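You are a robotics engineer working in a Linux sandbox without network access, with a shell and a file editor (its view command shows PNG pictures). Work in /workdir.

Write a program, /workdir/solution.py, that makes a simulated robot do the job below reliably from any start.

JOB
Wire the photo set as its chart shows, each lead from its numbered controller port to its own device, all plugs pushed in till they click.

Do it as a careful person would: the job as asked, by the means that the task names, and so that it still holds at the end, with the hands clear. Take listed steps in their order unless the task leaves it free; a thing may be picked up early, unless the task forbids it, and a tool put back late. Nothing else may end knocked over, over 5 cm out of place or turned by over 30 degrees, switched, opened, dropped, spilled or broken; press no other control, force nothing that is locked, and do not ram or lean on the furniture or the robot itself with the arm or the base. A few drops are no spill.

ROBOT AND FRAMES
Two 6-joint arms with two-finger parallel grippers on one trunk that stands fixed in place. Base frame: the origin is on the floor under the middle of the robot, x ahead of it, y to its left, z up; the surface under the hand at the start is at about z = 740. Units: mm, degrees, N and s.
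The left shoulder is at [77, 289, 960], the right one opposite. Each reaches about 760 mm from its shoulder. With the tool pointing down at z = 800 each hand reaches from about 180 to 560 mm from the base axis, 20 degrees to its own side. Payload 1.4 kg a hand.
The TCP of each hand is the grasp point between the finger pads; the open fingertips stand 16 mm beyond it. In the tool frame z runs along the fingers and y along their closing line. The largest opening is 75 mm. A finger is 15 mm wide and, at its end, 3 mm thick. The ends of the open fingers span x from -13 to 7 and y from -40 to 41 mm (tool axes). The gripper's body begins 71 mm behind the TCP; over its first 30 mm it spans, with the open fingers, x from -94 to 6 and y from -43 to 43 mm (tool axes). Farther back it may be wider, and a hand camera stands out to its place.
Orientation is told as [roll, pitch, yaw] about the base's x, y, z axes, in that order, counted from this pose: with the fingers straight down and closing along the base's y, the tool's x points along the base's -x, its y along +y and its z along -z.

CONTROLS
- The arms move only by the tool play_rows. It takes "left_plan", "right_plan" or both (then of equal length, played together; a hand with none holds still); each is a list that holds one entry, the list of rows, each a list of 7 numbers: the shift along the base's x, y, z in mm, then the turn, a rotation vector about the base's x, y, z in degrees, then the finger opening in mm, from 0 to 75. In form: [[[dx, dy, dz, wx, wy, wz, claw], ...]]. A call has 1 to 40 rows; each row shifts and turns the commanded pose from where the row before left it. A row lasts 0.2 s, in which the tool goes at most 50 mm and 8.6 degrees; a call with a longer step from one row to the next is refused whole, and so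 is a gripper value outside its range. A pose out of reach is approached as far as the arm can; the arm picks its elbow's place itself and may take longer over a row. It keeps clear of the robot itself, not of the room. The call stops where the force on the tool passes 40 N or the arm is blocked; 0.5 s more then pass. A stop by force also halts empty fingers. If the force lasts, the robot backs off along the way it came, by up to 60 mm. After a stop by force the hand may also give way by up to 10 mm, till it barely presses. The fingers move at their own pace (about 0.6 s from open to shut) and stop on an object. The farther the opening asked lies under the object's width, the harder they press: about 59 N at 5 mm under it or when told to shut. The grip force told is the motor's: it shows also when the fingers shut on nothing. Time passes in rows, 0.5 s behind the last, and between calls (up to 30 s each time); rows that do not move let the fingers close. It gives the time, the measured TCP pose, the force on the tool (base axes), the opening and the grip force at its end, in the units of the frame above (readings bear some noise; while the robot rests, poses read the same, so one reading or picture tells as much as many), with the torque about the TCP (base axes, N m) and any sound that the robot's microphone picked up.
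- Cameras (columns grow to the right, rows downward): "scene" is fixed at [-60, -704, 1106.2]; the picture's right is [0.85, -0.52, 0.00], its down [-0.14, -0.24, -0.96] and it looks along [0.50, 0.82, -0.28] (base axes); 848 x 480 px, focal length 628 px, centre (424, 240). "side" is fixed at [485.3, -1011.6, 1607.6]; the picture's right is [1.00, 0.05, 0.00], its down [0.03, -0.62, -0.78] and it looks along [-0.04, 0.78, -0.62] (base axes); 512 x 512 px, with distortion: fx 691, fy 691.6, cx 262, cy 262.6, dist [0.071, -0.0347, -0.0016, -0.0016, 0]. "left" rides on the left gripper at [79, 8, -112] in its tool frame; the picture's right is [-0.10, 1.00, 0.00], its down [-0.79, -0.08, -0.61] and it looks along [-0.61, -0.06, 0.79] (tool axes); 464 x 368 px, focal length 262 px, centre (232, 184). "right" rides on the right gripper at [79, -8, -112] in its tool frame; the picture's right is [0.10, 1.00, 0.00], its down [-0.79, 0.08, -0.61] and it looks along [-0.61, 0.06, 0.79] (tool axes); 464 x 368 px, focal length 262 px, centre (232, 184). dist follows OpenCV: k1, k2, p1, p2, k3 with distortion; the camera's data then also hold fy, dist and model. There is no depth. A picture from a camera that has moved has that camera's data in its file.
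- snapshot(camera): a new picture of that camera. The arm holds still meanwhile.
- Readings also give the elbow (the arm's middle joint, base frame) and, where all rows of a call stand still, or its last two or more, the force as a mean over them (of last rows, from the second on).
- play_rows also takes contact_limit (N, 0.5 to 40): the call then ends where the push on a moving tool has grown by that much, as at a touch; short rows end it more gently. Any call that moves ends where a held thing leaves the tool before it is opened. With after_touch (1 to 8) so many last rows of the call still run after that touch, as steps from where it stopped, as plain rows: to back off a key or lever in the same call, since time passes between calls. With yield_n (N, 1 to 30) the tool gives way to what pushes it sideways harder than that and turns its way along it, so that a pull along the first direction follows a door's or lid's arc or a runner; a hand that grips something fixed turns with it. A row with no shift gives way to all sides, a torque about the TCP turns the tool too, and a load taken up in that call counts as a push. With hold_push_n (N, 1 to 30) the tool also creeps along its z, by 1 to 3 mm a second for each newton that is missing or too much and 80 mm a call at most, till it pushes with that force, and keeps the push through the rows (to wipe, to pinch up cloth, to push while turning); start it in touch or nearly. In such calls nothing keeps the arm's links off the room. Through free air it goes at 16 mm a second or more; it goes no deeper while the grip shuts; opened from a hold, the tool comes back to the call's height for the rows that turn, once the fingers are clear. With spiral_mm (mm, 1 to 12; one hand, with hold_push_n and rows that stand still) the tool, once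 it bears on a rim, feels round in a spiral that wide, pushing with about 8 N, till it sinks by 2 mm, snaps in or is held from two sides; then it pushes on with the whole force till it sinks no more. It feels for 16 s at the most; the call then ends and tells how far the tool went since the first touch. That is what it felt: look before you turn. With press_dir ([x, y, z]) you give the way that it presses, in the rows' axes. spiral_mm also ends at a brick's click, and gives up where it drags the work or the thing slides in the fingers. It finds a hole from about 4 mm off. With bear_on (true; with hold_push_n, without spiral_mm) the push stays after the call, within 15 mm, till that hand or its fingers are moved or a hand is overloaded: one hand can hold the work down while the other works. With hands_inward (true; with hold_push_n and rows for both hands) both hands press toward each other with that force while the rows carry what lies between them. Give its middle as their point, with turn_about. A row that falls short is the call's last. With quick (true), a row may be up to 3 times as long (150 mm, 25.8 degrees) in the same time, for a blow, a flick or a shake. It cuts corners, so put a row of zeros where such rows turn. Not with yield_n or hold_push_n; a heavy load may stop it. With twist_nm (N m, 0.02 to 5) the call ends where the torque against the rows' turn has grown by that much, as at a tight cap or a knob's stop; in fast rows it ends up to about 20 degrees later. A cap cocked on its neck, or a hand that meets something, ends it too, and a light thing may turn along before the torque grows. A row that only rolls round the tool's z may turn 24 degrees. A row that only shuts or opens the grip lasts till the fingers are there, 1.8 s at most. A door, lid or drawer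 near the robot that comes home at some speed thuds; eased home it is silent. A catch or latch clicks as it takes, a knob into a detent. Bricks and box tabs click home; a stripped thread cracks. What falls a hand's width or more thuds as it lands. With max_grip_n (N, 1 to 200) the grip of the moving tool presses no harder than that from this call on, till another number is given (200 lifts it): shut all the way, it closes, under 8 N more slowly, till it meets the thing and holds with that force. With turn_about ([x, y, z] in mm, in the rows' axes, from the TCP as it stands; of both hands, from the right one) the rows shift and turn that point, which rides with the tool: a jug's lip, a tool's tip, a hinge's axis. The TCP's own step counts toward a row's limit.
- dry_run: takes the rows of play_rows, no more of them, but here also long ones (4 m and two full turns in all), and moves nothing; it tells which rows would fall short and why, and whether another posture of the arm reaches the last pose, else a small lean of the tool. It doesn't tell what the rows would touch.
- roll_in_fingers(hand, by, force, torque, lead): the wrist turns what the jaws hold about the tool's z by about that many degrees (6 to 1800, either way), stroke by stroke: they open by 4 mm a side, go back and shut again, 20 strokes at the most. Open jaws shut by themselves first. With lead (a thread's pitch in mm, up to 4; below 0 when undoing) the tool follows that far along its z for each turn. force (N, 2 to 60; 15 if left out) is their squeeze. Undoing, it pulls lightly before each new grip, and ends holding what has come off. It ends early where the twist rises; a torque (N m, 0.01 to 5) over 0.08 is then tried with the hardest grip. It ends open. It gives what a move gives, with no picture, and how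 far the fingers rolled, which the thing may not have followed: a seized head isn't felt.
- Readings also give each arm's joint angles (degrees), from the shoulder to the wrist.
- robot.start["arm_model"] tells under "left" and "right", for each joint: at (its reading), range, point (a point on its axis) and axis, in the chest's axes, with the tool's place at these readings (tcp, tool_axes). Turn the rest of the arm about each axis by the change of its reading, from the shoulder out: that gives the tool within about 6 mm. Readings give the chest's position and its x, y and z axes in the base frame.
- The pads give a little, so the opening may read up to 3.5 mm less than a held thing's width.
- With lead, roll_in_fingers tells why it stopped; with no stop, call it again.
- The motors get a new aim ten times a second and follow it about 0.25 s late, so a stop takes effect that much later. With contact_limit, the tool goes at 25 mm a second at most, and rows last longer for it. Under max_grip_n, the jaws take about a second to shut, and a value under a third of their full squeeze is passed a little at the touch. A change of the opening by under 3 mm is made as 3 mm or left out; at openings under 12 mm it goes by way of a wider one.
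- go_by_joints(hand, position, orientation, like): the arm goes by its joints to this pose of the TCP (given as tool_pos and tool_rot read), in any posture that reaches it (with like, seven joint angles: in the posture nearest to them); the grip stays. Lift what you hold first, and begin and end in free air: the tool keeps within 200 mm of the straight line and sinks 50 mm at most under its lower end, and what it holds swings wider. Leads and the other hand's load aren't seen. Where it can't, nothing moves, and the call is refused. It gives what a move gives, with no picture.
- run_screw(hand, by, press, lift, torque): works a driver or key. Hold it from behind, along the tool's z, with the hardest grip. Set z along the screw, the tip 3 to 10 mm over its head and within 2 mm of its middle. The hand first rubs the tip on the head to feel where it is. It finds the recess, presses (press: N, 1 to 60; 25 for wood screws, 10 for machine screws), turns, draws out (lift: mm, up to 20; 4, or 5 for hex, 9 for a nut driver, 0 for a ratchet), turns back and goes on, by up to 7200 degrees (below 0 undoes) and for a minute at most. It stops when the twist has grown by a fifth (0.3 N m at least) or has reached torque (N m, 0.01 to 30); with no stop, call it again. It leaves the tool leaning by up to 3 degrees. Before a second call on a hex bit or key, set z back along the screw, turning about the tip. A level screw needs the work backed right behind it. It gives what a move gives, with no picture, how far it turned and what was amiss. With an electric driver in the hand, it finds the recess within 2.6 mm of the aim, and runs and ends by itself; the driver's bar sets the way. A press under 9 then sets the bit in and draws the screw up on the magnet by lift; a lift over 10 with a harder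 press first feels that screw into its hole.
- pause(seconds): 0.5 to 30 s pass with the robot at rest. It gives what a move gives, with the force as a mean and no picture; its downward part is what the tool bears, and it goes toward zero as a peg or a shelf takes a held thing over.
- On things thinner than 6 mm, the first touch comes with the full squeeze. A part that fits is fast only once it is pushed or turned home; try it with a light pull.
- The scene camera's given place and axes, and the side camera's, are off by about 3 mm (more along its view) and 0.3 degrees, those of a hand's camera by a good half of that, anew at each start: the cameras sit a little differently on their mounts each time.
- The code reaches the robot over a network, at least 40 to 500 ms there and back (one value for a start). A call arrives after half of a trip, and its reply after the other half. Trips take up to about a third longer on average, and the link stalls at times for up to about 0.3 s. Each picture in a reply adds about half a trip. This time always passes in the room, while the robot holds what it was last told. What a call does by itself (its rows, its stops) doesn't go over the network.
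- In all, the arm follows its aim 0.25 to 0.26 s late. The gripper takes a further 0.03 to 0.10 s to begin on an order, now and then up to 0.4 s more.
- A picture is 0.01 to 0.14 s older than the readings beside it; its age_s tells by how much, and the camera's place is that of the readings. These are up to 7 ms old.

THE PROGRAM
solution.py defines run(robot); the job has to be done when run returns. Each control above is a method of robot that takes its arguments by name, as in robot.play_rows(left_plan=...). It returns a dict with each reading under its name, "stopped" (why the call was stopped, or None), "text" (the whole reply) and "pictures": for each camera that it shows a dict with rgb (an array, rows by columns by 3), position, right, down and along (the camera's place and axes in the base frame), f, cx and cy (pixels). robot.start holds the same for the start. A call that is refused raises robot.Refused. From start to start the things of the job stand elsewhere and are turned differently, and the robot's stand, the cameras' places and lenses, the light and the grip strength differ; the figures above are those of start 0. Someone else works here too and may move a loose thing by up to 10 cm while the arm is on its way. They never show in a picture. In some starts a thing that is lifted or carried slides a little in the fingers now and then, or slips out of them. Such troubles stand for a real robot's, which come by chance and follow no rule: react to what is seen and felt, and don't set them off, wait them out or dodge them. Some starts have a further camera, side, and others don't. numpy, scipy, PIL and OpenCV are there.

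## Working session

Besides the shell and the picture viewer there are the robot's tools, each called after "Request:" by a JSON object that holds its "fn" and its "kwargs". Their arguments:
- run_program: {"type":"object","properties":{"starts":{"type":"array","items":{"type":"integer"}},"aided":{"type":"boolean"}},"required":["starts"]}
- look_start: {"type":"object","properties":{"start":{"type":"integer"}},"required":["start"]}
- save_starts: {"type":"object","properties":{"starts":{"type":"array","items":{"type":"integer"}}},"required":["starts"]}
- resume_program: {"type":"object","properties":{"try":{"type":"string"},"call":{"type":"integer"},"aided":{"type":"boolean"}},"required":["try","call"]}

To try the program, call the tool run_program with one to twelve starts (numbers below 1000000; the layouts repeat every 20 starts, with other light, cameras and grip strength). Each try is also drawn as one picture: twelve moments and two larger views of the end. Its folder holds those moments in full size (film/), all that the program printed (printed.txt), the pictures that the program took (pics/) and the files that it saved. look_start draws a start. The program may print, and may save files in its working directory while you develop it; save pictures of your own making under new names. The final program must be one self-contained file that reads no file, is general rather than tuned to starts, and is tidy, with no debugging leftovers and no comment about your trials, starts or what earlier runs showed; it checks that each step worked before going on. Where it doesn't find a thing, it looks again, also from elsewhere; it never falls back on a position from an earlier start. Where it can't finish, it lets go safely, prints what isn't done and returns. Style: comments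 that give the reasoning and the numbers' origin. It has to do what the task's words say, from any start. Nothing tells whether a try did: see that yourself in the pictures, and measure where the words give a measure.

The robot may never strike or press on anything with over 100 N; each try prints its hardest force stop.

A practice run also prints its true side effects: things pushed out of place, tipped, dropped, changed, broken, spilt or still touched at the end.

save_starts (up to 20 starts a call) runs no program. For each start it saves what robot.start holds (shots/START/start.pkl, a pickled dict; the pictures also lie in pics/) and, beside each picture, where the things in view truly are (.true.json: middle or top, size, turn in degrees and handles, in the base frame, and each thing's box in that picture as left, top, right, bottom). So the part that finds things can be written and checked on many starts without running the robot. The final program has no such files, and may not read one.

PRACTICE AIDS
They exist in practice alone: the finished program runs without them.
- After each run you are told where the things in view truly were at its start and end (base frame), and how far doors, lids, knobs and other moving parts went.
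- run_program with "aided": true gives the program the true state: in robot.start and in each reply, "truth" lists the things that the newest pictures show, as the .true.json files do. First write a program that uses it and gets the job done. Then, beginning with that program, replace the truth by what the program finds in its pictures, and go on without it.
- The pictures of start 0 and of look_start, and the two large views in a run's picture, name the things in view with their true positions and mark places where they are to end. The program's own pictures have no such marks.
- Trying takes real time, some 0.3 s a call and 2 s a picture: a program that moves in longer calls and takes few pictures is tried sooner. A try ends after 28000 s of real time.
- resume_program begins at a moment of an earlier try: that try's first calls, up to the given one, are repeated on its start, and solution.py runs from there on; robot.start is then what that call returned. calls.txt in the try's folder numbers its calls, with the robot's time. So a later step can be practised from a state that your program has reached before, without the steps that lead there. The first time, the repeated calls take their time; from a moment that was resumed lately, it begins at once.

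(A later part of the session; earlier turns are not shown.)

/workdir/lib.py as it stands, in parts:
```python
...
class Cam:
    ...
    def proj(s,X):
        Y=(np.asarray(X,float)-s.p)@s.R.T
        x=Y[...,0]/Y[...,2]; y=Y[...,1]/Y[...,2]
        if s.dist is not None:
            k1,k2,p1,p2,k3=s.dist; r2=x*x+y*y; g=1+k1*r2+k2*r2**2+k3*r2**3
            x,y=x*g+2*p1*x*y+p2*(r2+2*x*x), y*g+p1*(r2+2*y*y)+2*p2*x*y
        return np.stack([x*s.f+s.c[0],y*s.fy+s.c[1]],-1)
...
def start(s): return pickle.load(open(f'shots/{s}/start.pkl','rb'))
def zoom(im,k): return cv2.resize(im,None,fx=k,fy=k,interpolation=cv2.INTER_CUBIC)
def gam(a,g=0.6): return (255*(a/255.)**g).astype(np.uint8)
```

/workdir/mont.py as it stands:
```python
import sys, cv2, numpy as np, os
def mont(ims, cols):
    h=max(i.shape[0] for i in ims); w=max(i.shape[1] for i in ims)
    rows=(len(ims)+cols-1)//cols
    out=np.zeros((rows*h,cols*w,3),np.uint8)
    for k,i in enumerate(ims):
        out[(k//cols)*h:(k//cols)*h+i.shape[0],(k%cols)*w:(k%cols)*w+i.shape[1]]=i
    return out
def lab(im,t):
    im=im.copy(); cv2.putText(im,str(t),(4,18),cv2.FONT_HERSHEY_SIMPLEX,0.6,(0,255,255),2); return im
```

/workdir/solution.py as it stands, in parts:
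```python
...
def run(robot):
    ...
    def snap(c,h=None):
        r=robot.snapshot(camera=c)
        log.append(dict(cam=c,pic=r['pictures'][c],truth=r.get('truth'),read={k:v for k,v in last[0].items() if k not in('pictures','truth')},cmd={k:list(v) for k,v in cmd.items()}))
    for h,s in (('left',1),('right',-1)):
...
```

Request:
{"fn": "run_program", "kwargs": {"starts": [6,3,11,12], "aided": true}}

```text
start 6: the program ran to its end; ended at 110 s after 86 calls; force stops 0; side effects: none; picture: runs/003_start6/film.png
truly, at the start (base frame, mm): yellow lead middle [423.0, 210.0, 743.0]; yellow plug middle [423.0, 114.0, 746.0], turned -167.0 degrees; yellow plug middle [464.0, 124.0, 746.0], turned -167.0 degrees; red lead middle [326.0, 140.0, 742.0]; red plug middle [318.0, -5.0, 746.0], turned -175.0 degrees; red plug middle [360.0, -1.0, 746.0], turned -175.0 degrees; blue lead middle [402.0, -349.0, 742.0]; blue plug middle [331.0, -222.0, 746.0], turned 21.0 degrees; blue plug middle [370.0, -207.0, 746.0], turned 21.0 degrees; green lead middle [421.0, -142.0, 742.0]; green plug middle [428.0, -15.0, 746.0], turned -11.0 degrees; green plug middle [469.0, -23.0, 746.0], turned -11.0 degrees; white lead middle [503.0, -282.0, 742.0]; white plug middle [442.0, -209.0, 746.0], turned 34.0 degrees; white plug middle [477.0, -185.0, 746.0], turned 34.0 degrees
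truly, at the end (base frame, mm): yellow lead middle [423.0, 210.0, 743.0]; yellow plug middle [423.0, 114.0, 746.0], turned -167.0 degrees; yellow plug middle [464.0, 124.0, 746.0], turned -167.0 degrees; red lead middle [326.0, 140.0, 742.0]; red plug middle [318.0, -5.0, 746.0], turned -175.0 degrees; red plug middle [360.0, -1.0, 746.0], turned -175.0 degrees; blue lead middle [402.0, -349.0, 742.0]; blue plug middle [331.0, -222.0, 746.0], turned 21.0 degrees; blue plug middle [370.0, -207.0, 746.0], turned 21.0 degrees; green lead middle [421.0, -142.0, 742.0]; green plug middle [428.0, -15.0, 746.0], turned -11.0 degrees; green plug middle [469.0, -23.0, 746.0], turned -11.0 degrees; white lead middle [503.0, -282.0, 742.0]; white plug middle [442.0, -209.0, 746.0], turned 34.0 degrees; white plug middle [477.0, -185.0, 746.0], turned 34.0 degrees; chalk pack middle [435.0, -605.0, 749.0], turned 7.0 degrees
0.0, 111.6, 52.4, 99.1, 28.2]
GO right [350.   0. 930.] [0, -25, 0] [347.1, -2.7, 931.3] [0.8, -24.5, 0.3] None [48.8, 22.2, 0.0, 89.1, 51.2, 107.5, 45.6]
GO right [380. 100. 880.] [0, -30, 0] [378.9, 98.6, 883.4] [0.9, -29.6, 0.2] None [55.2, 45.2, 0.0, 64.6, 51.4, 113.3, 50.8]
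GO right [430.  80. 800.] [0, -35, 0] [428.4, 88.4, 813.4] [1.9, -34.7, -0.9] None [51.1, 50.9, 0.0, 72.4, 32.1, 115.3, 45.8]
GO right [450.   0. 790.] [0, -30, 0] [448.0, -4.2, 779.1] [-1.6, -29.1, -0.1] None [41.0, 46.7, 0.0, 87.1, 24.5, 109.9, 37.6]
GO right [450. -80. 790.] [0, -40, 0] [445.9, -78.1, 778.0] [-0.1, -37.9, 0.1] None [34.9, 34.7, 0.0, 114.2, -1.4, 110.6, 28.7]
GO right [ 450. -170.  790.] [0, -30, 0] [453.4, -171.8, 783.3] [-0.4, -30.2, -0.5] None [20.5, 30.3, 0.0, 117.0, 4.3, 100.8, 18.4]
GO right [ 450. -260.  790.] [0, -35, 0] [447.4, -261.1, 781.7] [-0.6, -33.2, -0.5] None [7.1, 25.1, 0.0, 128.3, -6.3, 94.8, 6.3]
GO right [ 450. -350.  790.] [0, -30, 0] [446.1, -352.5, 788.0] [-0.7, -30.1, -0.7] None [-8.3, 25.1, 0.0, 124.6, 0.3, 86.8, -6.6]
GO right [ 400. -350.  860.] [0, -40, 0] [403.7, -350.7, 859.6] [-0.4, -39.7, -0.2] None [-10.3, 1.5, 0.0, 139.0, 0.2, 84.0, -7.8]
GO right [ 400. -250.  860.] [0, -40, 20] [399.4, -253.6, 856.8] [-0.1, -39.6, 18.8] None [5.0, 1.2, 0.0, 140.0, 0.1, 81.4, -10.8]
GO right [ 400. -100.  860.] [0, -40, -20] [397.4, -101.2, 859.8] [0.9, -39.7, -19.9] None [39.4, 17.8, 0.0, 116.4, 22.0, 122.7, 51.9]
GO right [400. -50. 820.] [0, -30, 45] [399.3, -51.8, 823.5] [-0.7, -30.7, 44.4] None [35.5, 24.8, 0.0, 114.5, 10.2, 86.2, -7.7]
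GO right [420. -60. 800.] [0, -30, 70] [419.7, -62.2, 804.3] [-1.0, -30.1, 69.7] None [29.9, 31.6, 0.0, 107.9, 15.8, 72.2, -35.5]
GO right [ 430. -200.  800.] [0, -30, 90] [427.9, -202.4, 798.5] [-0.2, -29.0, 89.2] None [8.6, 31.6, 0.0, 107.5, 35.5, 61.5, -79.2]
GO right [ 330. -150.  800.] [0, -30, 60] [327.6, -151.3, 798.0] [1.1, -29.3, 60.0] None [23.8, 11.4, 0.0, 140.0, 4.8, 72.3, -32.7]
GO right [330. -50. 800.] [0, -20, 100] [329.6, -50.6, 803.5] [-0.3, -20.9, 99.5] None [40.4, 26.6, 0.0, 113.3, 28.6, 72.3, -57.2]
GO right [ 330. -250.  850.] [0, -10, 45] [335.9, -245.4, 847.9] [0.2, -10.7, 46.0] None [12.5, 9.4, 0.0, 124.8, 36.9, 84.0, -33.0]
GO right [ 300. -300.  900.] [0, -30, 20] [301.3, -301.9, 902.3] [-1.1, -29.1, 21.0] None [-4.0, -21.0, 0.0, 141.3, 32.4, 79.1, -22.1]
GO right [ 280. -330.  980.] [0, 0, 0] [278.8, -327.3, 977.8] [0.5, -0.3, 0.9] None [-6.1, -1.9, 0.0, 106.9, 74.8, 89.4, -7.0]

start 3: the program ran to its end; ended at 107 s after 86 calls; force stops 0; side effects: none; picture: runs/003_start3/film.png
truly, at the start (base frame, mm): yellow lead middle [408.0, 350.0, 743.0]; yellow plug middle [387.0, 256.0, 746.0], turned -180.0 degrees; yellow plug middle [429.0, 256.0, 746.0], turned -180.0 degrees; red lead middle [339.0, 310.0, 742.0]; red plug middle [311.0, 167.0, 746.0], turned 177.0 degrees; red plug middle [353.0, 165.0, 746.0], turned 177.0 degrees; blue lead middle [442.0, -164.0, 743.0]; blue plug middle [383.0, -32.0, 746.0], turned 12.0 degrees; blue plug middle [427.0, -19.0, 746.0], turned 15.0 degrees; green lead middle [443.0, 0.0, 742.0]; green plug middle [466.0, 127.0, 746.0], turned -19.0 degrees; green plug middle [506.0, 113.0, 746.0], turned -19.0 degrees; white lead middle [511.0, -295.0, 743.0]; white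 plug middle [462.0, -222.0, 746.0], turned 39.0 degrees; white plug middle [495.0, -196.0, 746.0], turned 39.0 degrees
truly, at the end (base frame, mm): yellow lead middle [408.0, 350.0, 743.0]; yellow plug middle [387.0, 256.0, 746.0], turned -180.0 degrees; yellow plug middle [429.0, 256.0, 746.0], turned -180.0 degrees; red lead middle [339.0, 310.0, 742.0]; red plug middle [311.0, 167.0, 746.0], turned 177.0 degrees; red plug middle [353.0, 165.0, 746.0], turned 177.0 degrees; blue lead middle [442.0, -164.0, 743.0]; blue plug middle [383.0, -32.0, 746.0], turned 12.0 degrees; blue plug middle [427.0, -19.0, 746.0], turned 15.0 degrees; green lead middle [443.0, 0.0, 742.0]; green plug middle [466.0, 127.0, 746.0], turned -19.0 degrees; green plug middle [506.0, 113.0, 746.0], turned -19.0 degrees; white lead middle [511.0, -295.0, 743.0]; white plug middle [462.0, -222.0, 746.0], turned 39.0 degrees; white plug middle [495.0, -196.0, 746.0], turned 39.0 degrees; chalk pack middle [435.0, -505.0, 749.0], turned 7.0 degrees
 0.0, 111.6, 52.5, 99.0, 28.2]
GO right [350.   0. 930.] [0, -25, 0] [348.2, -1.7, 934.2] [1.1, -24.7, 0.3] None [48.7, 22.2, 0.0, 88.5, 51.6, 107.4, 45.5]
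GO right [380. 100. 880.] [0, -30, 0] [380.7, 99.4, 887.0] [1.5, -29.7, 0.1] None [55.0, 45.0, 0.0, 64.2, 51.5, 113.0, 50.5]
GO right [430.  80. 800.] [0, -35, 0] [427.9, 87.1, 814.0] [2.0, -34.9, -1.1] None [51.1, 50.4, 0.0, 73.2, 31.6, 115.5, 45.8]
GO right [450.   0. 790.] [0, -30, 0] [446.3, -4.1, 776.4] [-1.7, -28.8, 0.1] None [41.1, 47.0, 0.0, 87.3, 24.3, 109.7, 37.6]
GO right [450. -80. 790.] [0, -40, 0] [444.3, -77.6, 778.8] [-0.1, -37.8, 0.3] None [35.0, 34.4, 0.0, 114.4, -1.2, 110.5, 28.7]
GO right [ 450. -170.  790.] [0, -30, 0] [453.8, -169.6, 783.1] [-0.2, -30.3, -0.7] None [20.7, 30.4, 0.0, 116.9, 4.2, 100.8, 18.7]
GO right [ 450. -260.  790.] [0, -35, 0] [446.0, -260.5, 782.7] [-0.6, -33.1, -0.4] None [7.1, 24.7, 0.0, 128.4, -5.9, 94.6, 6.3]
GO right [ 450. -350.  790.] [0, -30, 0] [447.6, -351.2, 789.9] [-0.6, -30.3, -0.6] None [-8.2, 24.9, 0.0, 124.3, 0.6, 86.8, -6.5]
GO right [ 400. -350.  860.] [0, -40, 0] [401.3, -349.1, 857.2] [-0.2, -39.1, -0.3] None [-10.0, 1.5, 0.0, 139.3, 0.4, 84.2, -7.5]
GO right [ 400. -250.  860.] [0, -40, 20] [399.9, -254.5, 858.1] [-0.2, -39.6, 18.8] None [4.8, 1.0, 0.0, 139.8, 0.4, 81.3, -10.8]
GO right [ 400. -100.  860.] [0, -40, -20] [397.7, -101.4, 862.0] [1.2, -39.7, -19.9] None [39.3, 17.3, 0.0, 116.5, 22.0, 122.5, 51.6]
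GO right [400. -50. 820.] [0, -30, 45] [398.7, -50.2, 824.7] [-0.4, -30.9, 44.5] None [35.5, 24.7, 0.0, 114.5, 10.1, 85.8, -7.7]
GO right [420. -60. 800.] [0, -30, 70] [420.7, -59.4, 805.7] [-1.3, -30.5, 70.1] None [30.1, 31.5, 0.0, 107.8, 15.6, 72.1, -35.6]
GO right [ 430. -200.  800.] [0, -30, 90] [431.5, -203.4, 800.3] [-0.7, -29.0, 89.6] None [8.4, 31.8, 0.0, 106.8, 35.9, 61.5, -79.7]
GO right [ 330. -150.  800.] [0, -30, 60] [329.5, -151.5, 797.0] [1.2, -29.4, 59.9] None [23.5, 12.0, 0.0, 139.7, 4.6, 72.0, -32.9]
GO right [330. -50. 800.] [0, -20, 100] [330.0, -50.4, 804.2] [-0.5, -21.1, 99.3] None [40.4, 26.4, 0.0, 113.5, 28.4, 72.3, -57.0]
GO right [ 330. -250.  850.] [0, -10, 45] [336.8, -245.3, 846.8] [0.4, -10.5, 46.1] None [12.4, 9.9, 0.0, 124.5, 37.0, 83.8, -33.2]
GO right [ 300. -300.  900.] [0, -30, 20] [300.0, -301.1, 901.0] [-0.7, -28.9, 21.2] None [-4.1, -20.9, 0.0, 141.4, 32.7, 78.8, -22.4]
GO right [ 280. -330.  980.] [0, 0, 0] [280.3, -326.6, 977.4] [0.9, -0.7, 1.4] None [-6.2, -2.0, 0.0, 107.0, 74.3, 89.0, -7.5]

start 11: the program ran to its end; ended at 112 s after 86 calls; force stops 0; side effects: none; picture: runs/003_start11/film.png
truly, at the start (base frame, mm): yellow lead middle [493.0, 196.0, 743.0]; yellow plug middle [474.0, 102.0, 746.0], turned -179.0 degrees; yellow plug middle [516.0, 103.0, 746.0], turned -179.0 degrees; red lead middle [389.0, 190.0, 742.0]; red plug middle [325.0, 59.0, 746.0], turned 162.0 degrees; red plug middle [364.0, 46.0, 746.0], turned 162.0 degrees; blue lead middle [314.0, -420.0, 742.0]; blue plug middle [314.0, -275.0, 746.0], turned -8.0 degrees; blue plug middle [355.0, -281.0, 746.0], turned -8.0 degrees; green lead middle [506.0, -195.0, 742.0]; green plug middle [468.0, -72.0, 746.0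], turned 8.0 degrees; green plug middle [510.0, -66.0, 746.0], turned 8.0 degrees; white lead middle [429.0, -449.0, 743.0]; white plug middle [392.0, -358.0, 746.0], turned 10.0 degrees; white plug middle [434.0, -351.0, 746.0], turned 10.0 degrees
truly, at the end (base frame, mm): yellow lead middle [493.0, 196.0, 743.0]; yellow plug middle [474.0, 102.0, 746.0], turned -179.0 degrees; yellow plug middle [516.0, 103.0, 746.0], turned -179.0 degrees; red lead middle [389.0, 190.0, 742.0]; red plug middle [325.0, 59.0, 746.0], turned 162.0 degrees; red plug middle [364.0, 46.0, 746.0], turned 162.0 degrees; blue lead middle [314.0, -420.0, 742.0]; blue plug middle [314.0, -275.0, 746.0], turned -8.0 degrees; blue plug middle [355.0, -281.0, 746.0], turned -8.0 degrees; green lead middle [506.0, -195.0, 742.0]; green plug middle [468.0, -72.0, 746.0], turned 8.0 degrees; green plug middle [510.0, -66.0, 746.0], turned 8.0 degrees; white lead middle [429.0, -449.0, 743.0]; white plug middle [392.0, -358.0, 746.0], turned 10.0 degrees; white plug middle [434.0, -351.0, 746.0], turned 10.0 degrees
 0.0, 111.5, 52.3, 99.1, 28.2]
GO right [350.   0. 930.] [0, -25, 0] [349.2, -2.3, 931.3] [0.8, -24.7, 0.3] None [48.7, 22.4, 0.0, 88.8, 51.2, 107.7, 45.5]
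GO right [380. 100. 880.] [0, -30, 0] [380.1, 97.6, 885.8] [1.1, -29.6, 0.0] None [55.0, 44.9, 0.0, 64.5, 51.6, 113.1, 50.8]
GO right [430.  80. 800.] [0, -35, 0] [428.9, 88.1, 812.2] [2.3, -34.7, -1.1] None [51.0, 50.7, 0.0, 73.0, 31.3, 115.0, 45.7]
GO right [450.   0. 790.] [0, -30, 0] [448.2, -4.2, 777.0] [-1.7, -29.1, 0.0] None [41.0, 47.1, 0.0, 87.1, 24.1, 110.0, 37.6]
GO right [450. -80. 790.] [0, -40, 0] [445.4, -77.3, 777.6] [0.0, -38.0, 0.0] None [35.0, 34.7, 0.0, 114.2, -1.6, 110.6, 28.8]
GO right [ 450. -170.  790.] [0, -30, 0] [453.0, -170.0, 782.0] [-0.2, -30.2, -0.8] None [20.7, 30.5, 0.0, 116.9, 4.2, 100.8, 18.8]
GO right [ 450. -260.  790.] [0, -35, 0] [448.3, -261.3, 781.8] [-0.5, -33.3, -0.7] None [7.0, 25.1, 0.0, 128.1, -6.3, 94.7, 6.5]
GO right [ 450. -350.  790.] [0, -30, 0] [446.5, -349.8, 788.4] [-0.4, -29.8, -0.8] None [-8.0, 25.1, 0.0, 124.2, 1.0, 86.8, -6.3]
GO right [ 400. -350.  860.] [0, -40, 0] [400.9, -349.6, 857.2] [-0.4, -39.0, -0.3] None [-10.1, 1.5, 0.0, 139.2, 0.7, 84.3, -7.6]
GO right [ 400. -250.  860.] [0, -40, 20] [398.1, -254.7, 855.2] [-0.1, -39.0, 18.3] None [5.0, 1.3, 0.0, 140.0, 0.4, 81.8, -10.4]
GO right [ 400. -100.  860.] [0, -40, -20] [397.3, -102.3, 860.4] [1.0, -39.7, -19.7] None [39.3, 17.4, 0.0, 116.8, 21.7, 122.6, 51.5]
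GO right [400. -50. 820.] [0, -30, 45] [397.6, -50.7, 823.1] [-0.6, -30.5, 44.5] None [35.7, 24.9, 0.0, 114.5, 10.3, 86.1, -7.6]
GO right [420. -60. 800.] [0, -30, 70] [418.9, -60.9, 803.8] [-0.9, -29.8, 69.6] None [30.2, 31.8, 0.0, 107.7, 16.2, 72.3, -35.4]
GO right [ 430. -200.  800.] [0, -30, 90] [428.3, -203.7, 799.3] [-0.1, -28.8, 89.4] None [8.5, 31.6, 0.0, 107.2, 36.1, 61.7, -79.5]
GO right [ 330. -150.  800.] [0, -30, 60] [330.5, -152.3, 797.2] [1.1, -29.4, 60.2] None [23.3, 12.0, 0.0, 139.5, 4.9, 71.9, -33.4]
GO right [330. -50. 800.] [0, -20, 100] [330.4, -51.0, 803.8] [-0.2, -21.2, 98.9] None [40.1, 26.6, 0.0, 113.2, 28.6, 72.1, -57.0]
GO right [ 330. -250.  850.] [0, -10, 45] [334.7, -246.7, 845.0] [0.6, -10.1, 46.2] None [12.3, 10.0, 0.0, 124.9, 37.0, 83.9, -33.5]
GO right [ 300. -300.  900.] [0, -30, 20] [301.5, -302.3, 901.1] [-1.4, -29.2, 21.2] None [-4.0, -21.0, 0.0, 141.6, 32.0, 79.3, -22.2]
GO right [ 280. -330.  980.] [0, 0, 0] [278.8, -326.5, 977.9] [0.6, -0.4, 1.3] None [-5.9, -2.0, 0.0, 107.0, 74.7, 89.3, -7.2]

start 12: the program ran to its end; ended at 119 s after 86 calls; force stops 0; side effects: none; picture: runs/003_start12/film.png
truly, at the start (base frame, mm): yellow lead middle [442.0, 329.0, 743.0]; yellow plug middle [451.0, 233.0, 746.0], turned -162.0 degrees; yellow plug middle [490.0, 246.0, 746.0], turned -162.0 degrees; red lead middle [265.0, 301.0, 733.0]; red plug middle [297.0, 159.0, 746.0], turned -157.0 degrees; red plug middle [335.0, 176.0, 746.0], turned -157.0 degrees; blue lead middle [295.0, -76.0, 742.0]; blue plug middle [311.0, 69.0, 746.0], turned -14.0 degrees; blue plug middle [352.0, 58.0, 746.0], turned -14.0 degrees; green lead middle [459.0, -56.0, 742.0]; green plug middle [445.0, 29.0, 746.0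], turned 27.0 degrees; green plug middle [483.0, 49.0, 746.0], turned 27.0 degrees; white lead middle [358.0, -204.0, 743.0]; white plug middle [396.0, -114.0, 746.0], turned -35.0 degrees; white plug middle [431.0, -138.0, 746.0], turned -35.0 degrees
truly, at the end (base frame, mm): yellow lead middle [442.0, 329.0, 743.0]; yellow plug middle [451.0, 233.0, 746.0], turned -162.0 degrees; yellow plug middle [490.0, 246.0, 746.0], turned -162.0 degrees; red lead middle [265.0, 301.0, 733.0]; red plug middle [297.0, 159.0, 746.0], turned -157.0 degrees; red plug middle [335.0, 176.0, 746.0], turned -157.0 degrees; blue lead middle [295.0, -76.0, 742.0]; blue plug middle [311.0, 69.0, 746.0], turned -14.0 degrees; blue plug middle [352.0, 58.0, 746.0], turned -14.0 degrees; green lead middle [459.0, -56.0, 742.0]; green plug middle [445.0, 31.0, 746.0], turned 28.0 degrees; green plug middle [483.0, 49.0, 746.0], turned 27.0 degrees; white lead middle [358.0, -204.0, 743.0]; white plug middle [396.0, -114.0, 746.0], turned -35.0 degrees; white plug middle [431.0, -138.0, 746.0], turned -35.0 degrees; chalk pack middle [435.0, -505.0, 749.0], turned 7.0 degrees
truly, parts that move: teal club box lid flap turns from 90 (shut) to 0 (open) degrees: 0 at the start, 0 to 0 on the way, 0 at the end
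1, 0.0, 111.0, 52.8, 99.1, 28.3]
GO right [350.   0. 930.] [0, -25, 0] [350.0, -0.8, 932.8] [1.1, -24.7, 0.4] None [48.6, 22.5, 0.0, 88.3, 51.3, 107.4, 45.3]
GO right [380. 100. 880.] [0, -30, 0] [379.4, 99.9, 886.9] [0.9, -29.9, 0.4] None [55.3, 45.2, 0.0, 63.8, 52.0, 113.5, 50.7]
GO right [430.  80. 800.] [0, -35, 0] [427.5, 86.6, 814.0] [2.1, -35.0, -0.9] None [51.1, 50.1, 0.0, 73.9, 31.1, 115.4, 45.6]
GO right [450.   0. 790.] [0, -30, 0] [446.7, -2.9, 777.8] [-1.6, -28.8, 0.0] None [41.2, 47.0, 0.0, 86.8, 24.7, 109.8, 37.8]
GO right [450. -80. 790.] [0, -40, 0] [444.8, -77.7, 777.9] [-0.1, -37.9, 0.1] None [35.0, 34.6, 0.0, 114.2, -1.3, 110.7, 28.9]
GO right [ 450. -170.  790.] [0, -30, 0] [454.7, -171.2, 782.9] [-0.2, -30.2, -0.8] None [20.4, 30.6, 0.0, 116.6, 4.4, 100.6, 18.6]
GO right [ 450. -260.  790.] [0, -35, 0] [446.9, -260.5, 781.2] [-0.4, -33.0, -0.5] None [7.0, 25.2, 0.0, 128.2, -6.1, 94.5, 6.3]
GO right [ 450. -350.  790.] [0, -30, 0] [447.7, -350.6, 788.1] [-0.5, -30.4, -0.7] None [-8.1, 25.2, 0.0, 124.5, 0.1, 86.7, -6.4]
GO right [ 400. -350.  860.] [0, -40, 0] [401.7, -349.5, 858.1] [0.0, -39.0, -0.5] None [-10.2, 1.6, 0.0, 139.0, 0.8, 83.9, -7.6]
GO right [ 400. -250.  860.] [0, -40, 20] [397.2, -254.1, 855.3] [0.0, -39.0, 18.6] None [4.9, 1.2, 0.0, 140.0, 0.6, 81.4, -10.7]
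GO right [ 400. -100.  860.] [0, -40, -20] [398.6, -101.1, 862.4] [1.3, -39.8, -19.9] None [39.3, 17.3, 0.0, 116.4, 22.0, 122.5, 51.5]
GO right [400. -50. 820.] [0, -30, 45] [399.8, -51.4, 825.3] [-0.6, -30.8, 44.4] None [35.4, 24.7, 0.0, 114.3, 10.4, 86.0, -7.7]
GO right [420. -60. 800.] [0, -30, 70] [419.4, -59.7, 806.0] [-0.8, -30.2, 69.9] None [30.1, 31.6, 0.0, 107.5, 16.3, 71.9, -35.5]
GO right [ 430. -200.  800.] [0, -30, 90] [427.8, -203.4, 799.9] [-0.3, -29.1, 89.3] None [8.4, 31.4, 0.0, 107.5, 35.8, 61.3, -79.5]
GO right [ 330. -150.  800.] [0, -30, 60] [330.8, -153.1, 796.5] [0.9, -29.1, 60.4] None [23.4, 12.2, 0.0, 139.4, 4.9, 72.2, -33.6]
GO right [330. -50. 800.] [0, -20, 100] [330.9, -51.9, 805.4] [-0.5, -21.0, 99.2] None [40.2, 26.3, 0.0, 113.3, 28.8, 72.4, -57.2]
GO right [ 330. -250.  850.] [0, -10, 45] [335.9, -247.7, 848.9] [0.2, -10.7, 46.0] None [12.1, 9.2, 0.0, 124.8, 37.2, 83.9, -33.5]
GO right [ 300. -300.  900.] [0, -30, 20] [302.9, -302.7, 901.6] [-0.7, -29.0, 21.2] None [-4.5, -20.2, 0.0, 140.8, 32.6, 78.5, -22.8]
GO right [ 280. -330.  980.] [0, 0, 0] [280.3, -327.9, 977.7] [0.6, -0.5, 1.1] None [-6.2, -1.8, 0.0, 106.8, 74.6, 89.4, -7.3]
```

```bash
cd /workdir; cat > cal1.py <<'E'
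from lib import *
from scipy.optimize import least_squares
np.set_printoptions(precision=1,suppress=True,linewidth=200)
def plugpts(t):
    L=t['size'][2]; a=np.radians(t['yaw']+90); d=np.array([np.cos(a),np.sin(a),0]); n=np.array([-d[1],d[0],0]); z=np.array([0,0,1.])
    c=np.array(t['centre']); th=np.linspace(0,2*np.pi,16,endpoint=False)
    ring=np.cos(th)[:,None]*n+np.sin(th)[:,None]*z
    s0=-L/2; pr=2.75 if L<48 else 1.75
    return np.concatenate([c+d*s+ring*r for s,r in [(s0,3),(s0+12,6),(s0+36,6),(L/2,pr)]])
if __name__=='__main__':
  for s in [6,3]:
    D=pickle.load(open(f'runs/003_start{s}/log.pkl','rb'))
    for e in D['log']:
        c=Cam(e['pic']); H,W=c.rgb.shape[:2]
        T=[t for t in e['truth'] if t['name'].endswith('plug') and 'box' in t]
        T=[t for t in T if t['box'][0]>0 and t['box'][1]>0 and t['box'][2]<W and t['box'][3]<H]
        if len(T)<4: print(e['cam'],len(T)); continue
        p0,R0=c.p.copy(),c.R.copy()
        def res(x):
            c.p=p0+x[:3]; c.R=R0@Rot.from_rotvec(x[3:],degrees=True).as_matrix().T
            r=[]
            for t in T:
                u=c.proj(plugpts(t))+.5; r+=list(np.r_[u.min(0),u.max(0)]-t['box'])
            return np.array(r)
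        o=least_squares(res,np.zeros(6),loss='soft_l1')
        print(e['cam'],len(T),o.x,'rms',o.fun.std().round(2),o.fun.reshape(-1,4).mean(0), np.array(e['read'].get(e['cam']+'_joint angles',[0])))
E
python3 cal1.py; python3 -c "
import pickle
D=pickle.load(open('runs/003_start6/log.pkl','rb'))
e=D['log'][5]; print(e['truth'][:3]); print({k:v for k,v in e['pic'].items() if k!='rgb'})"
```

```text
scene 0
side 0
left 0
left 0
left 0
left 0
left 0
left 0
left 0
left 0
left 0
left 0
left 0
left 0
left 0
left 0
left 0
left 0
left 0
left 0
left 0
left 0
right 0
right 0
right 0
right 0
right 0
right 0
right 0
right 0
right 0
right 0
right 0
right 0
right 0
right 0
right 0
right 0
right 0
right 0
right 0
right 0
scene 0
side 0
left 0
left 0
left 0
left 0
left 0
left 0
left 0
left 0
left 0
left 0
left 0
left 0
left 0
left 0
left 0
left 0
left 0
left 0
left 0
left 0
right 0
right 0
right 0
right 0
right 0
right 0
right 0
right 0
right 0
right 0
right 0
right 0
right 0
right 0
right 0
right 0
right 0
right 0
right 0
right 0
[{'name': 'yellow lead', 'centre': [423.0, 210.0, 743.0], 'corners': [[418.0, 135.0, 746.0], [459.0, 144.0, 746.0], [430.0, 266.0, 742.0], [396.0, 260.0, 742.0]], 'top_z': 746.0}, {'name': 'yellow plug', 'centre': [423.0, 114.0, 746.0], 'size': [12.0, 11.0, 46.0], 'yaw': -167.0, 'tilt': 90, 'foot_top_z': [740.0, 751.0]}, {'name': 'yellow plug', 'centre': [464.0, 124.0, 746.0], 'size': [12.0, 11.0, 46.0], 'yaw': -167.0, 'tilt': 90, 'foot_top_z': [740.0, 751.0]}]
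{'position': array([255.3, -87. , 941.3]), 'right': array([0.0962, 0.9944, 0.0432]), 'down': array([ 0.3884, -0.0775,  0.9182]), 'along': array([ 0.9165, -0.0716, -0.3936]), 'f': 261.6, 'cx': 232.0, 'cy': 184.0, 'age_s': 0.021}
```

```bash
cd /workdir; cat > edge.py <<'E'
from lib import *
from scipy.optimize import least_squares
from scipy.ndimage import map_coordinates
np.set_printoptions(precision=1,suppress=True,linewidth=200)
# name: y of centre from port 3, width, depth, height, corner radius
BOX={'back':[354.6,70,70,56,3],'turn':[206,128,128,56,3],'ctl':[0,204,72,57,3],'timer':[-165,63,60,56,3],'cam':[-261,68,70,56,3],'main':[-365,70,70,56,3]}
def rz(a): a=np.radians(a); return np.array([[np.cos(a),-np.sin(a),0],[np.sin(a),np.cos(a),0],[0,0,1]])
def boxes(setp,B=BOX,jit=None):
    out={}
    for k,(y,w,d,h,r) in B.items():
        j=jit.get(k,(0,0,0)) if jit else (0,0,0)
        R=rz(setp[2]); o=np.array([setp[0],setp[1],740.])+R@[j[0],y+j[1],0]; R=rz(setp[2]+j[2])
        out[k]=(o+R@[d/2,0,h/2],R,np.array([d/2,w/2,h/2]),r)
    return out
def occluded(X,eye,bx,shrink=2.5):
    occ=np.zeros(len(X),bool)
    for c,R,hs,r in bx:
        a=(eye-c)@R; d=(X-eye)@R; d[np.abs(d)<1e-9]=1e-9
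        t0=(-(hs-shrink)-a)/d; t1=((hs-shrink)-a)/d
        lo=np.minimum(t0,t1).max(1); hi=np.maximum(t0,t1).min(1)
        occ|=(lo<hi)&(lo<0.995)&(hi>0)
    return occ
def box_edges(b,eye,step=5,N=None):
    """silhouette points, outward normals, tangents"""
    c,R,hs,r=b; e=(eye-c)@R; P=[];Nn=[];T=[];ID=[]
    for ax in range(3):
        a,bb=[i for i in range(3) if i!=ax]
        for sa in(-1,1):
            for sb in(-1,1):
                q=np.zeros(3); q[a]=sa*(hs[a]-r); q[bb]=sb*(hs[bb]-r)
                v=e-q; v[ax]=0; t=np.eye(3)[ax]
                n=np.cross(v,t); n/=np.linalg.norm(n)
                if n[a]*sa+n[bb]*sb<0: n=-n
                if n[a]*sa<0 or n[bb]*sb<0: continue
                L=hs[ax]-r-1; s=np.linspace(-L,L,max(2,int(2*L/step)))
                P.append(q+r*n+s[:,None]*t); Nn.append(np.tile(n,(len(s),1))); T.append(np.tile(t,(len(s),1)))
    return np.concatenate(P)@R.T+c,np.concatenate(Nn)@R.T,np.concatenate(T)@R.T
def plug_edges(t,eye):
    L=t['size'][2]; a=np.radians(t['yaw']+90); d=np.array([np.cos(a),np.sin(a),0]); c=np.array(t['centre']); c[2]=745.75
    v=eye-c; n=np.cross(v,d); n/=np.linalg.norm(n)
    s=-L/2+np.linspace(14,33,6)
    P=np.concatenate([c+s[:,None]*d+n*5.75*k for k in(-1,1)]); N=np.repeat([-n,n],len(s),0)
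    return P,N,np.tile(d,(len(P),1))
GR={'right':[(206,143),(222,146),(236,145),(250,148),(256,175),(340,270),(345,330),(365,368),(70,368),(85,295),(118,275),(132,228),(190,180)],
    'left':None}
GR['left']=[(463-x,y) for x,y in GR['right']]
def gmask(h,shape,grow=9):
    m=np.zeros(shape[:2],np.uint8)
    if h in GR: cv2.fillPoly(m,[np.array(GR[h],np.int32)],1); m=cv2.dilate(m,np.ones((2*grow+1,)*2,np.uint8))
    return m>0
def feat(rgb,sig=0.7):
    l=np.log(cv2.GaussianBlur(rgb.astype(np.float32),(0,0),sig)+12)
    return np.dstack([l.mean(2),2.5*(l[...,0]-l[...,2]),2.5*(l[...,1]-(l[...,0]+l[...,2])/2)])
def samp(F,uv):
    s=uv.shape[:-1]; u=uv.reshape(-1,2).astype(np.float32)
    return np.stack([map_coordinates(F[...,k],[u[:,1],u[:,0]],order=1,mode='nearest') for k in range(F.shape[2])],-1).reshape(s+(F.shape[2],))
def normals2d(c,P,N,T):
    u=c.proj(P); t=c.proj(P+T)-u; n=np.stack([-t[:,1],t[:,0]],1); n/=np.linalg.norm(n,axis=1)[:,None]+1e-9
    n*=np.sign(((c.proj(P+N)-u)*n).sum(1))[:,None]
    return u,n
def visible(c,P,u,mask,m=3):
    H,W=mask.shape; z=(P-c.p)@c.R[2]
    ok=(z>30)&(u[:,0]>m)&(u[:,0]<W-1-m)&(u[:,1]>m)&(u[:,1]<H-1-m)
    ui=np.clip(np.nan_to_num(u).round().astype(int),0,[W-1,H-1]); return ok&~mask[ui[:,1],ui[:,0]]
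def search(F,u,n,rng):
    s=np.arange(-rng-1,rng+1.01,0.5); pr=samp(F,u[:,None]+n[:,None]*s[:,None])
    g=np.linalg.norm(pr[:,2:]-pr[:,:-2],axis=2); s=s[1:-1]
    k=np.clip((np.sqrt(g)*np.exp(-0.5*(s/(rng*1.0))**2))[:,1:-1].argmax(1)+1,1,len(s)-2); i=np.arange(len(u))
    for _ in range(2):
        k=np.clip(k+(g[i,k+1]>g[i,k])*1-((g[i,k-1]>g[i,k])&(g[i,k+1]<=g[i,k]))*1,1,len(s)-2)
    a,b,cc=g[i,k-1],g[i,k],g[i,k+1]; off=np.clip(0.5*(a-cc)/np.minimum(a-2*b+cc,-1e-6),-1,1)
    return s[k]+off*0.5,b
def gradmap(F,sig):
    G=cv2.GaussianBlur(F,(0,0),sig); gx=cv2.Sobel(G,cv2.CV_32F,1,0)/8; gy=cv2.Sobel(G,cv2.CV_32F,0,1)/8
    a=(gx*gx).sum(2);b=(gx*gy).sum(2);c=(gy*gy).sum(2); nrm=a+c+(0.03/sig)**2
    return np.dstack([(a-c)/nrm,2*b/nrm])
def oscore(O,u,n):
    H,W=O.shape[:2]; ui=np.nan_to_num(u).round().astype(int); ok=(ui[...,0]>=0)&(ui[...,0]<W)&(ui[...,1]>=0)&(ui[...,1]<H)
    o=O[np.clip(ui[...,1],0,H-1),np.clip(ui[...,0],0,W-1)]
    return ((o[...,0]*(n[...,0]**2-n[...,1]**2)+o[...,1]*2*n[...,0]*n[...,1])*ok).sum(-1)
def model(c,bx,plugs=()):
    E=[box_edges(b,c.p) for b in bx.values()]+[plug_edges(t,c.p) for t in plugs]
    ID=np.concatenate([np.full(len(e[0]),i) for i,e in enumerate(E)])
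    P,N,T=[np.concatenate([e[k] for e in E]) for k in range(3)]
    ok=~occluded(P,c.p,bx.values()); return P[ok],N[ok],T[ok],ID[ok]
def draw(c,u,k=2,col=(255,0,255),im=None):
    if im is None: im=gam(zoom(c.rgb[...,::-1],k),0.75)
    for p in u: cv2.circle(im,tuple(((p+.5)*k-.5).round().astype(int).tolist()),1,col,-1)
    return im
def findset(st):
    cams=[Cam(st['pictures'][k]) for k in('scene','side') if k in st['pictures']]
    best=[]; xs=np.arange(500,620,3.); ys=np.arange(-200,200,3.)
    G=np.stack(np.meshgrid(xs,ys,indexing='ij'),-1).reshape(-1,2)
    Os=[gradmap(feat(c.rgb),1.5) for c in cams]
    for yaw in (0,):
        sc=0
        for c,O in zip(cams,Os):
            P,N,T,_=model(c,boxes([550,0,yaw])); u,n=normals2d(c,P,N,T)
            sc=sc+oscore(O,c.proj(P[None]+np.c_[G-[550,0],np.zeros(len(G))][:,None]),n[None])
        k=sc.argmax(); best.append((sc[k],*G[k],yaw))
    return max(best)
if __name__=='__main__':
    ims=[]
    for s in range(20):
        st=start(s); b=findset(st); print(s,np.array(b))
        c=Cam(st['pictures']['side']); P,N,T,_=model(c,boxes(b[1:])); ims.append(lab(draw(c,c.proj(P),1),s))
    cv2.imwrite('view/a.png',mont(ims[:12],4))
E
time python3 edge.py
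```

```text
0 [592.3 542.  -26.    0. ]
1 [331.8 500.  -29.    0. ]
2 [545.6 539.  -23.    0. ]
3 [583.7 539.   76.    0. ]
4 [186.8 500.   40.    0. ]
5 [403.6 500.   25.    0. ]
6 [508.1 551.  -17.    0. ]
7 [632. 542.  76.   0.]
8 [340. 503.  55.   0.]
9 [487.8 542.   73.    0. ]
10 [474.2 542.  -35.    0. ]
11 [ 522.2  542.  -125.     0. ]
12 [510.6 545.   79.    0. ]
13 [284.9 500.   82.    0. ]
14 [423.5 545.  -26.    0. ]
15 [291.3 500.  -44.    0. ]
16 [455.8 548.  -62.    0. ]
17 [518.4 539.  -20.    0. ]
18 [ 459.9  545.  -125.     0. ]
19 [315.8 500.  -71.    0. ]
real	0m7.355s
user	0m6.420s
sys	0m1.104s
```

```bash
cd /workdir; sed -i 's/xs=np.arange(500,620,3.)/xs=np.arange(440,600,3.)/; s/for yaw in (0,):/for yaw in (-1,0,1):/' edge.py; python3 edge.py
```

```text
0 [598.9 542.  -26.   -1. ]
1 [504. 491. -29.   0.]
2 [545.6 539.  -23.    0. ]
3 [583.7 539.   76.    0. ]
4 [408.4 488.   19.    0. ]
5 [528.9 494.   25.    0. ]
6 [521.1 548.  -20.   -1. ]
7 [632. 542.  76.   0.]
8 [355.6 503.   58.    1. ]
9 [487.8 542.   73.    0. ]
10 [474.2 542.  -35.    0. ]
11 [ 522.2  542.  -125.     0. ]
12 [510.6 545.   79.    0. ]
13 [353.5 494.   64.    0. ]
14 [423.5 545.  -26.    0. ]
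15 [383.3 494.  -41.    0. ]
16 [455.8 548.  -62.    0. ]
17 [518.4 539.  -20.    0. ]
18 [ 470.3  548.  -122.    -1. ]
19 [507.9 494.  -71.    0. ]
```

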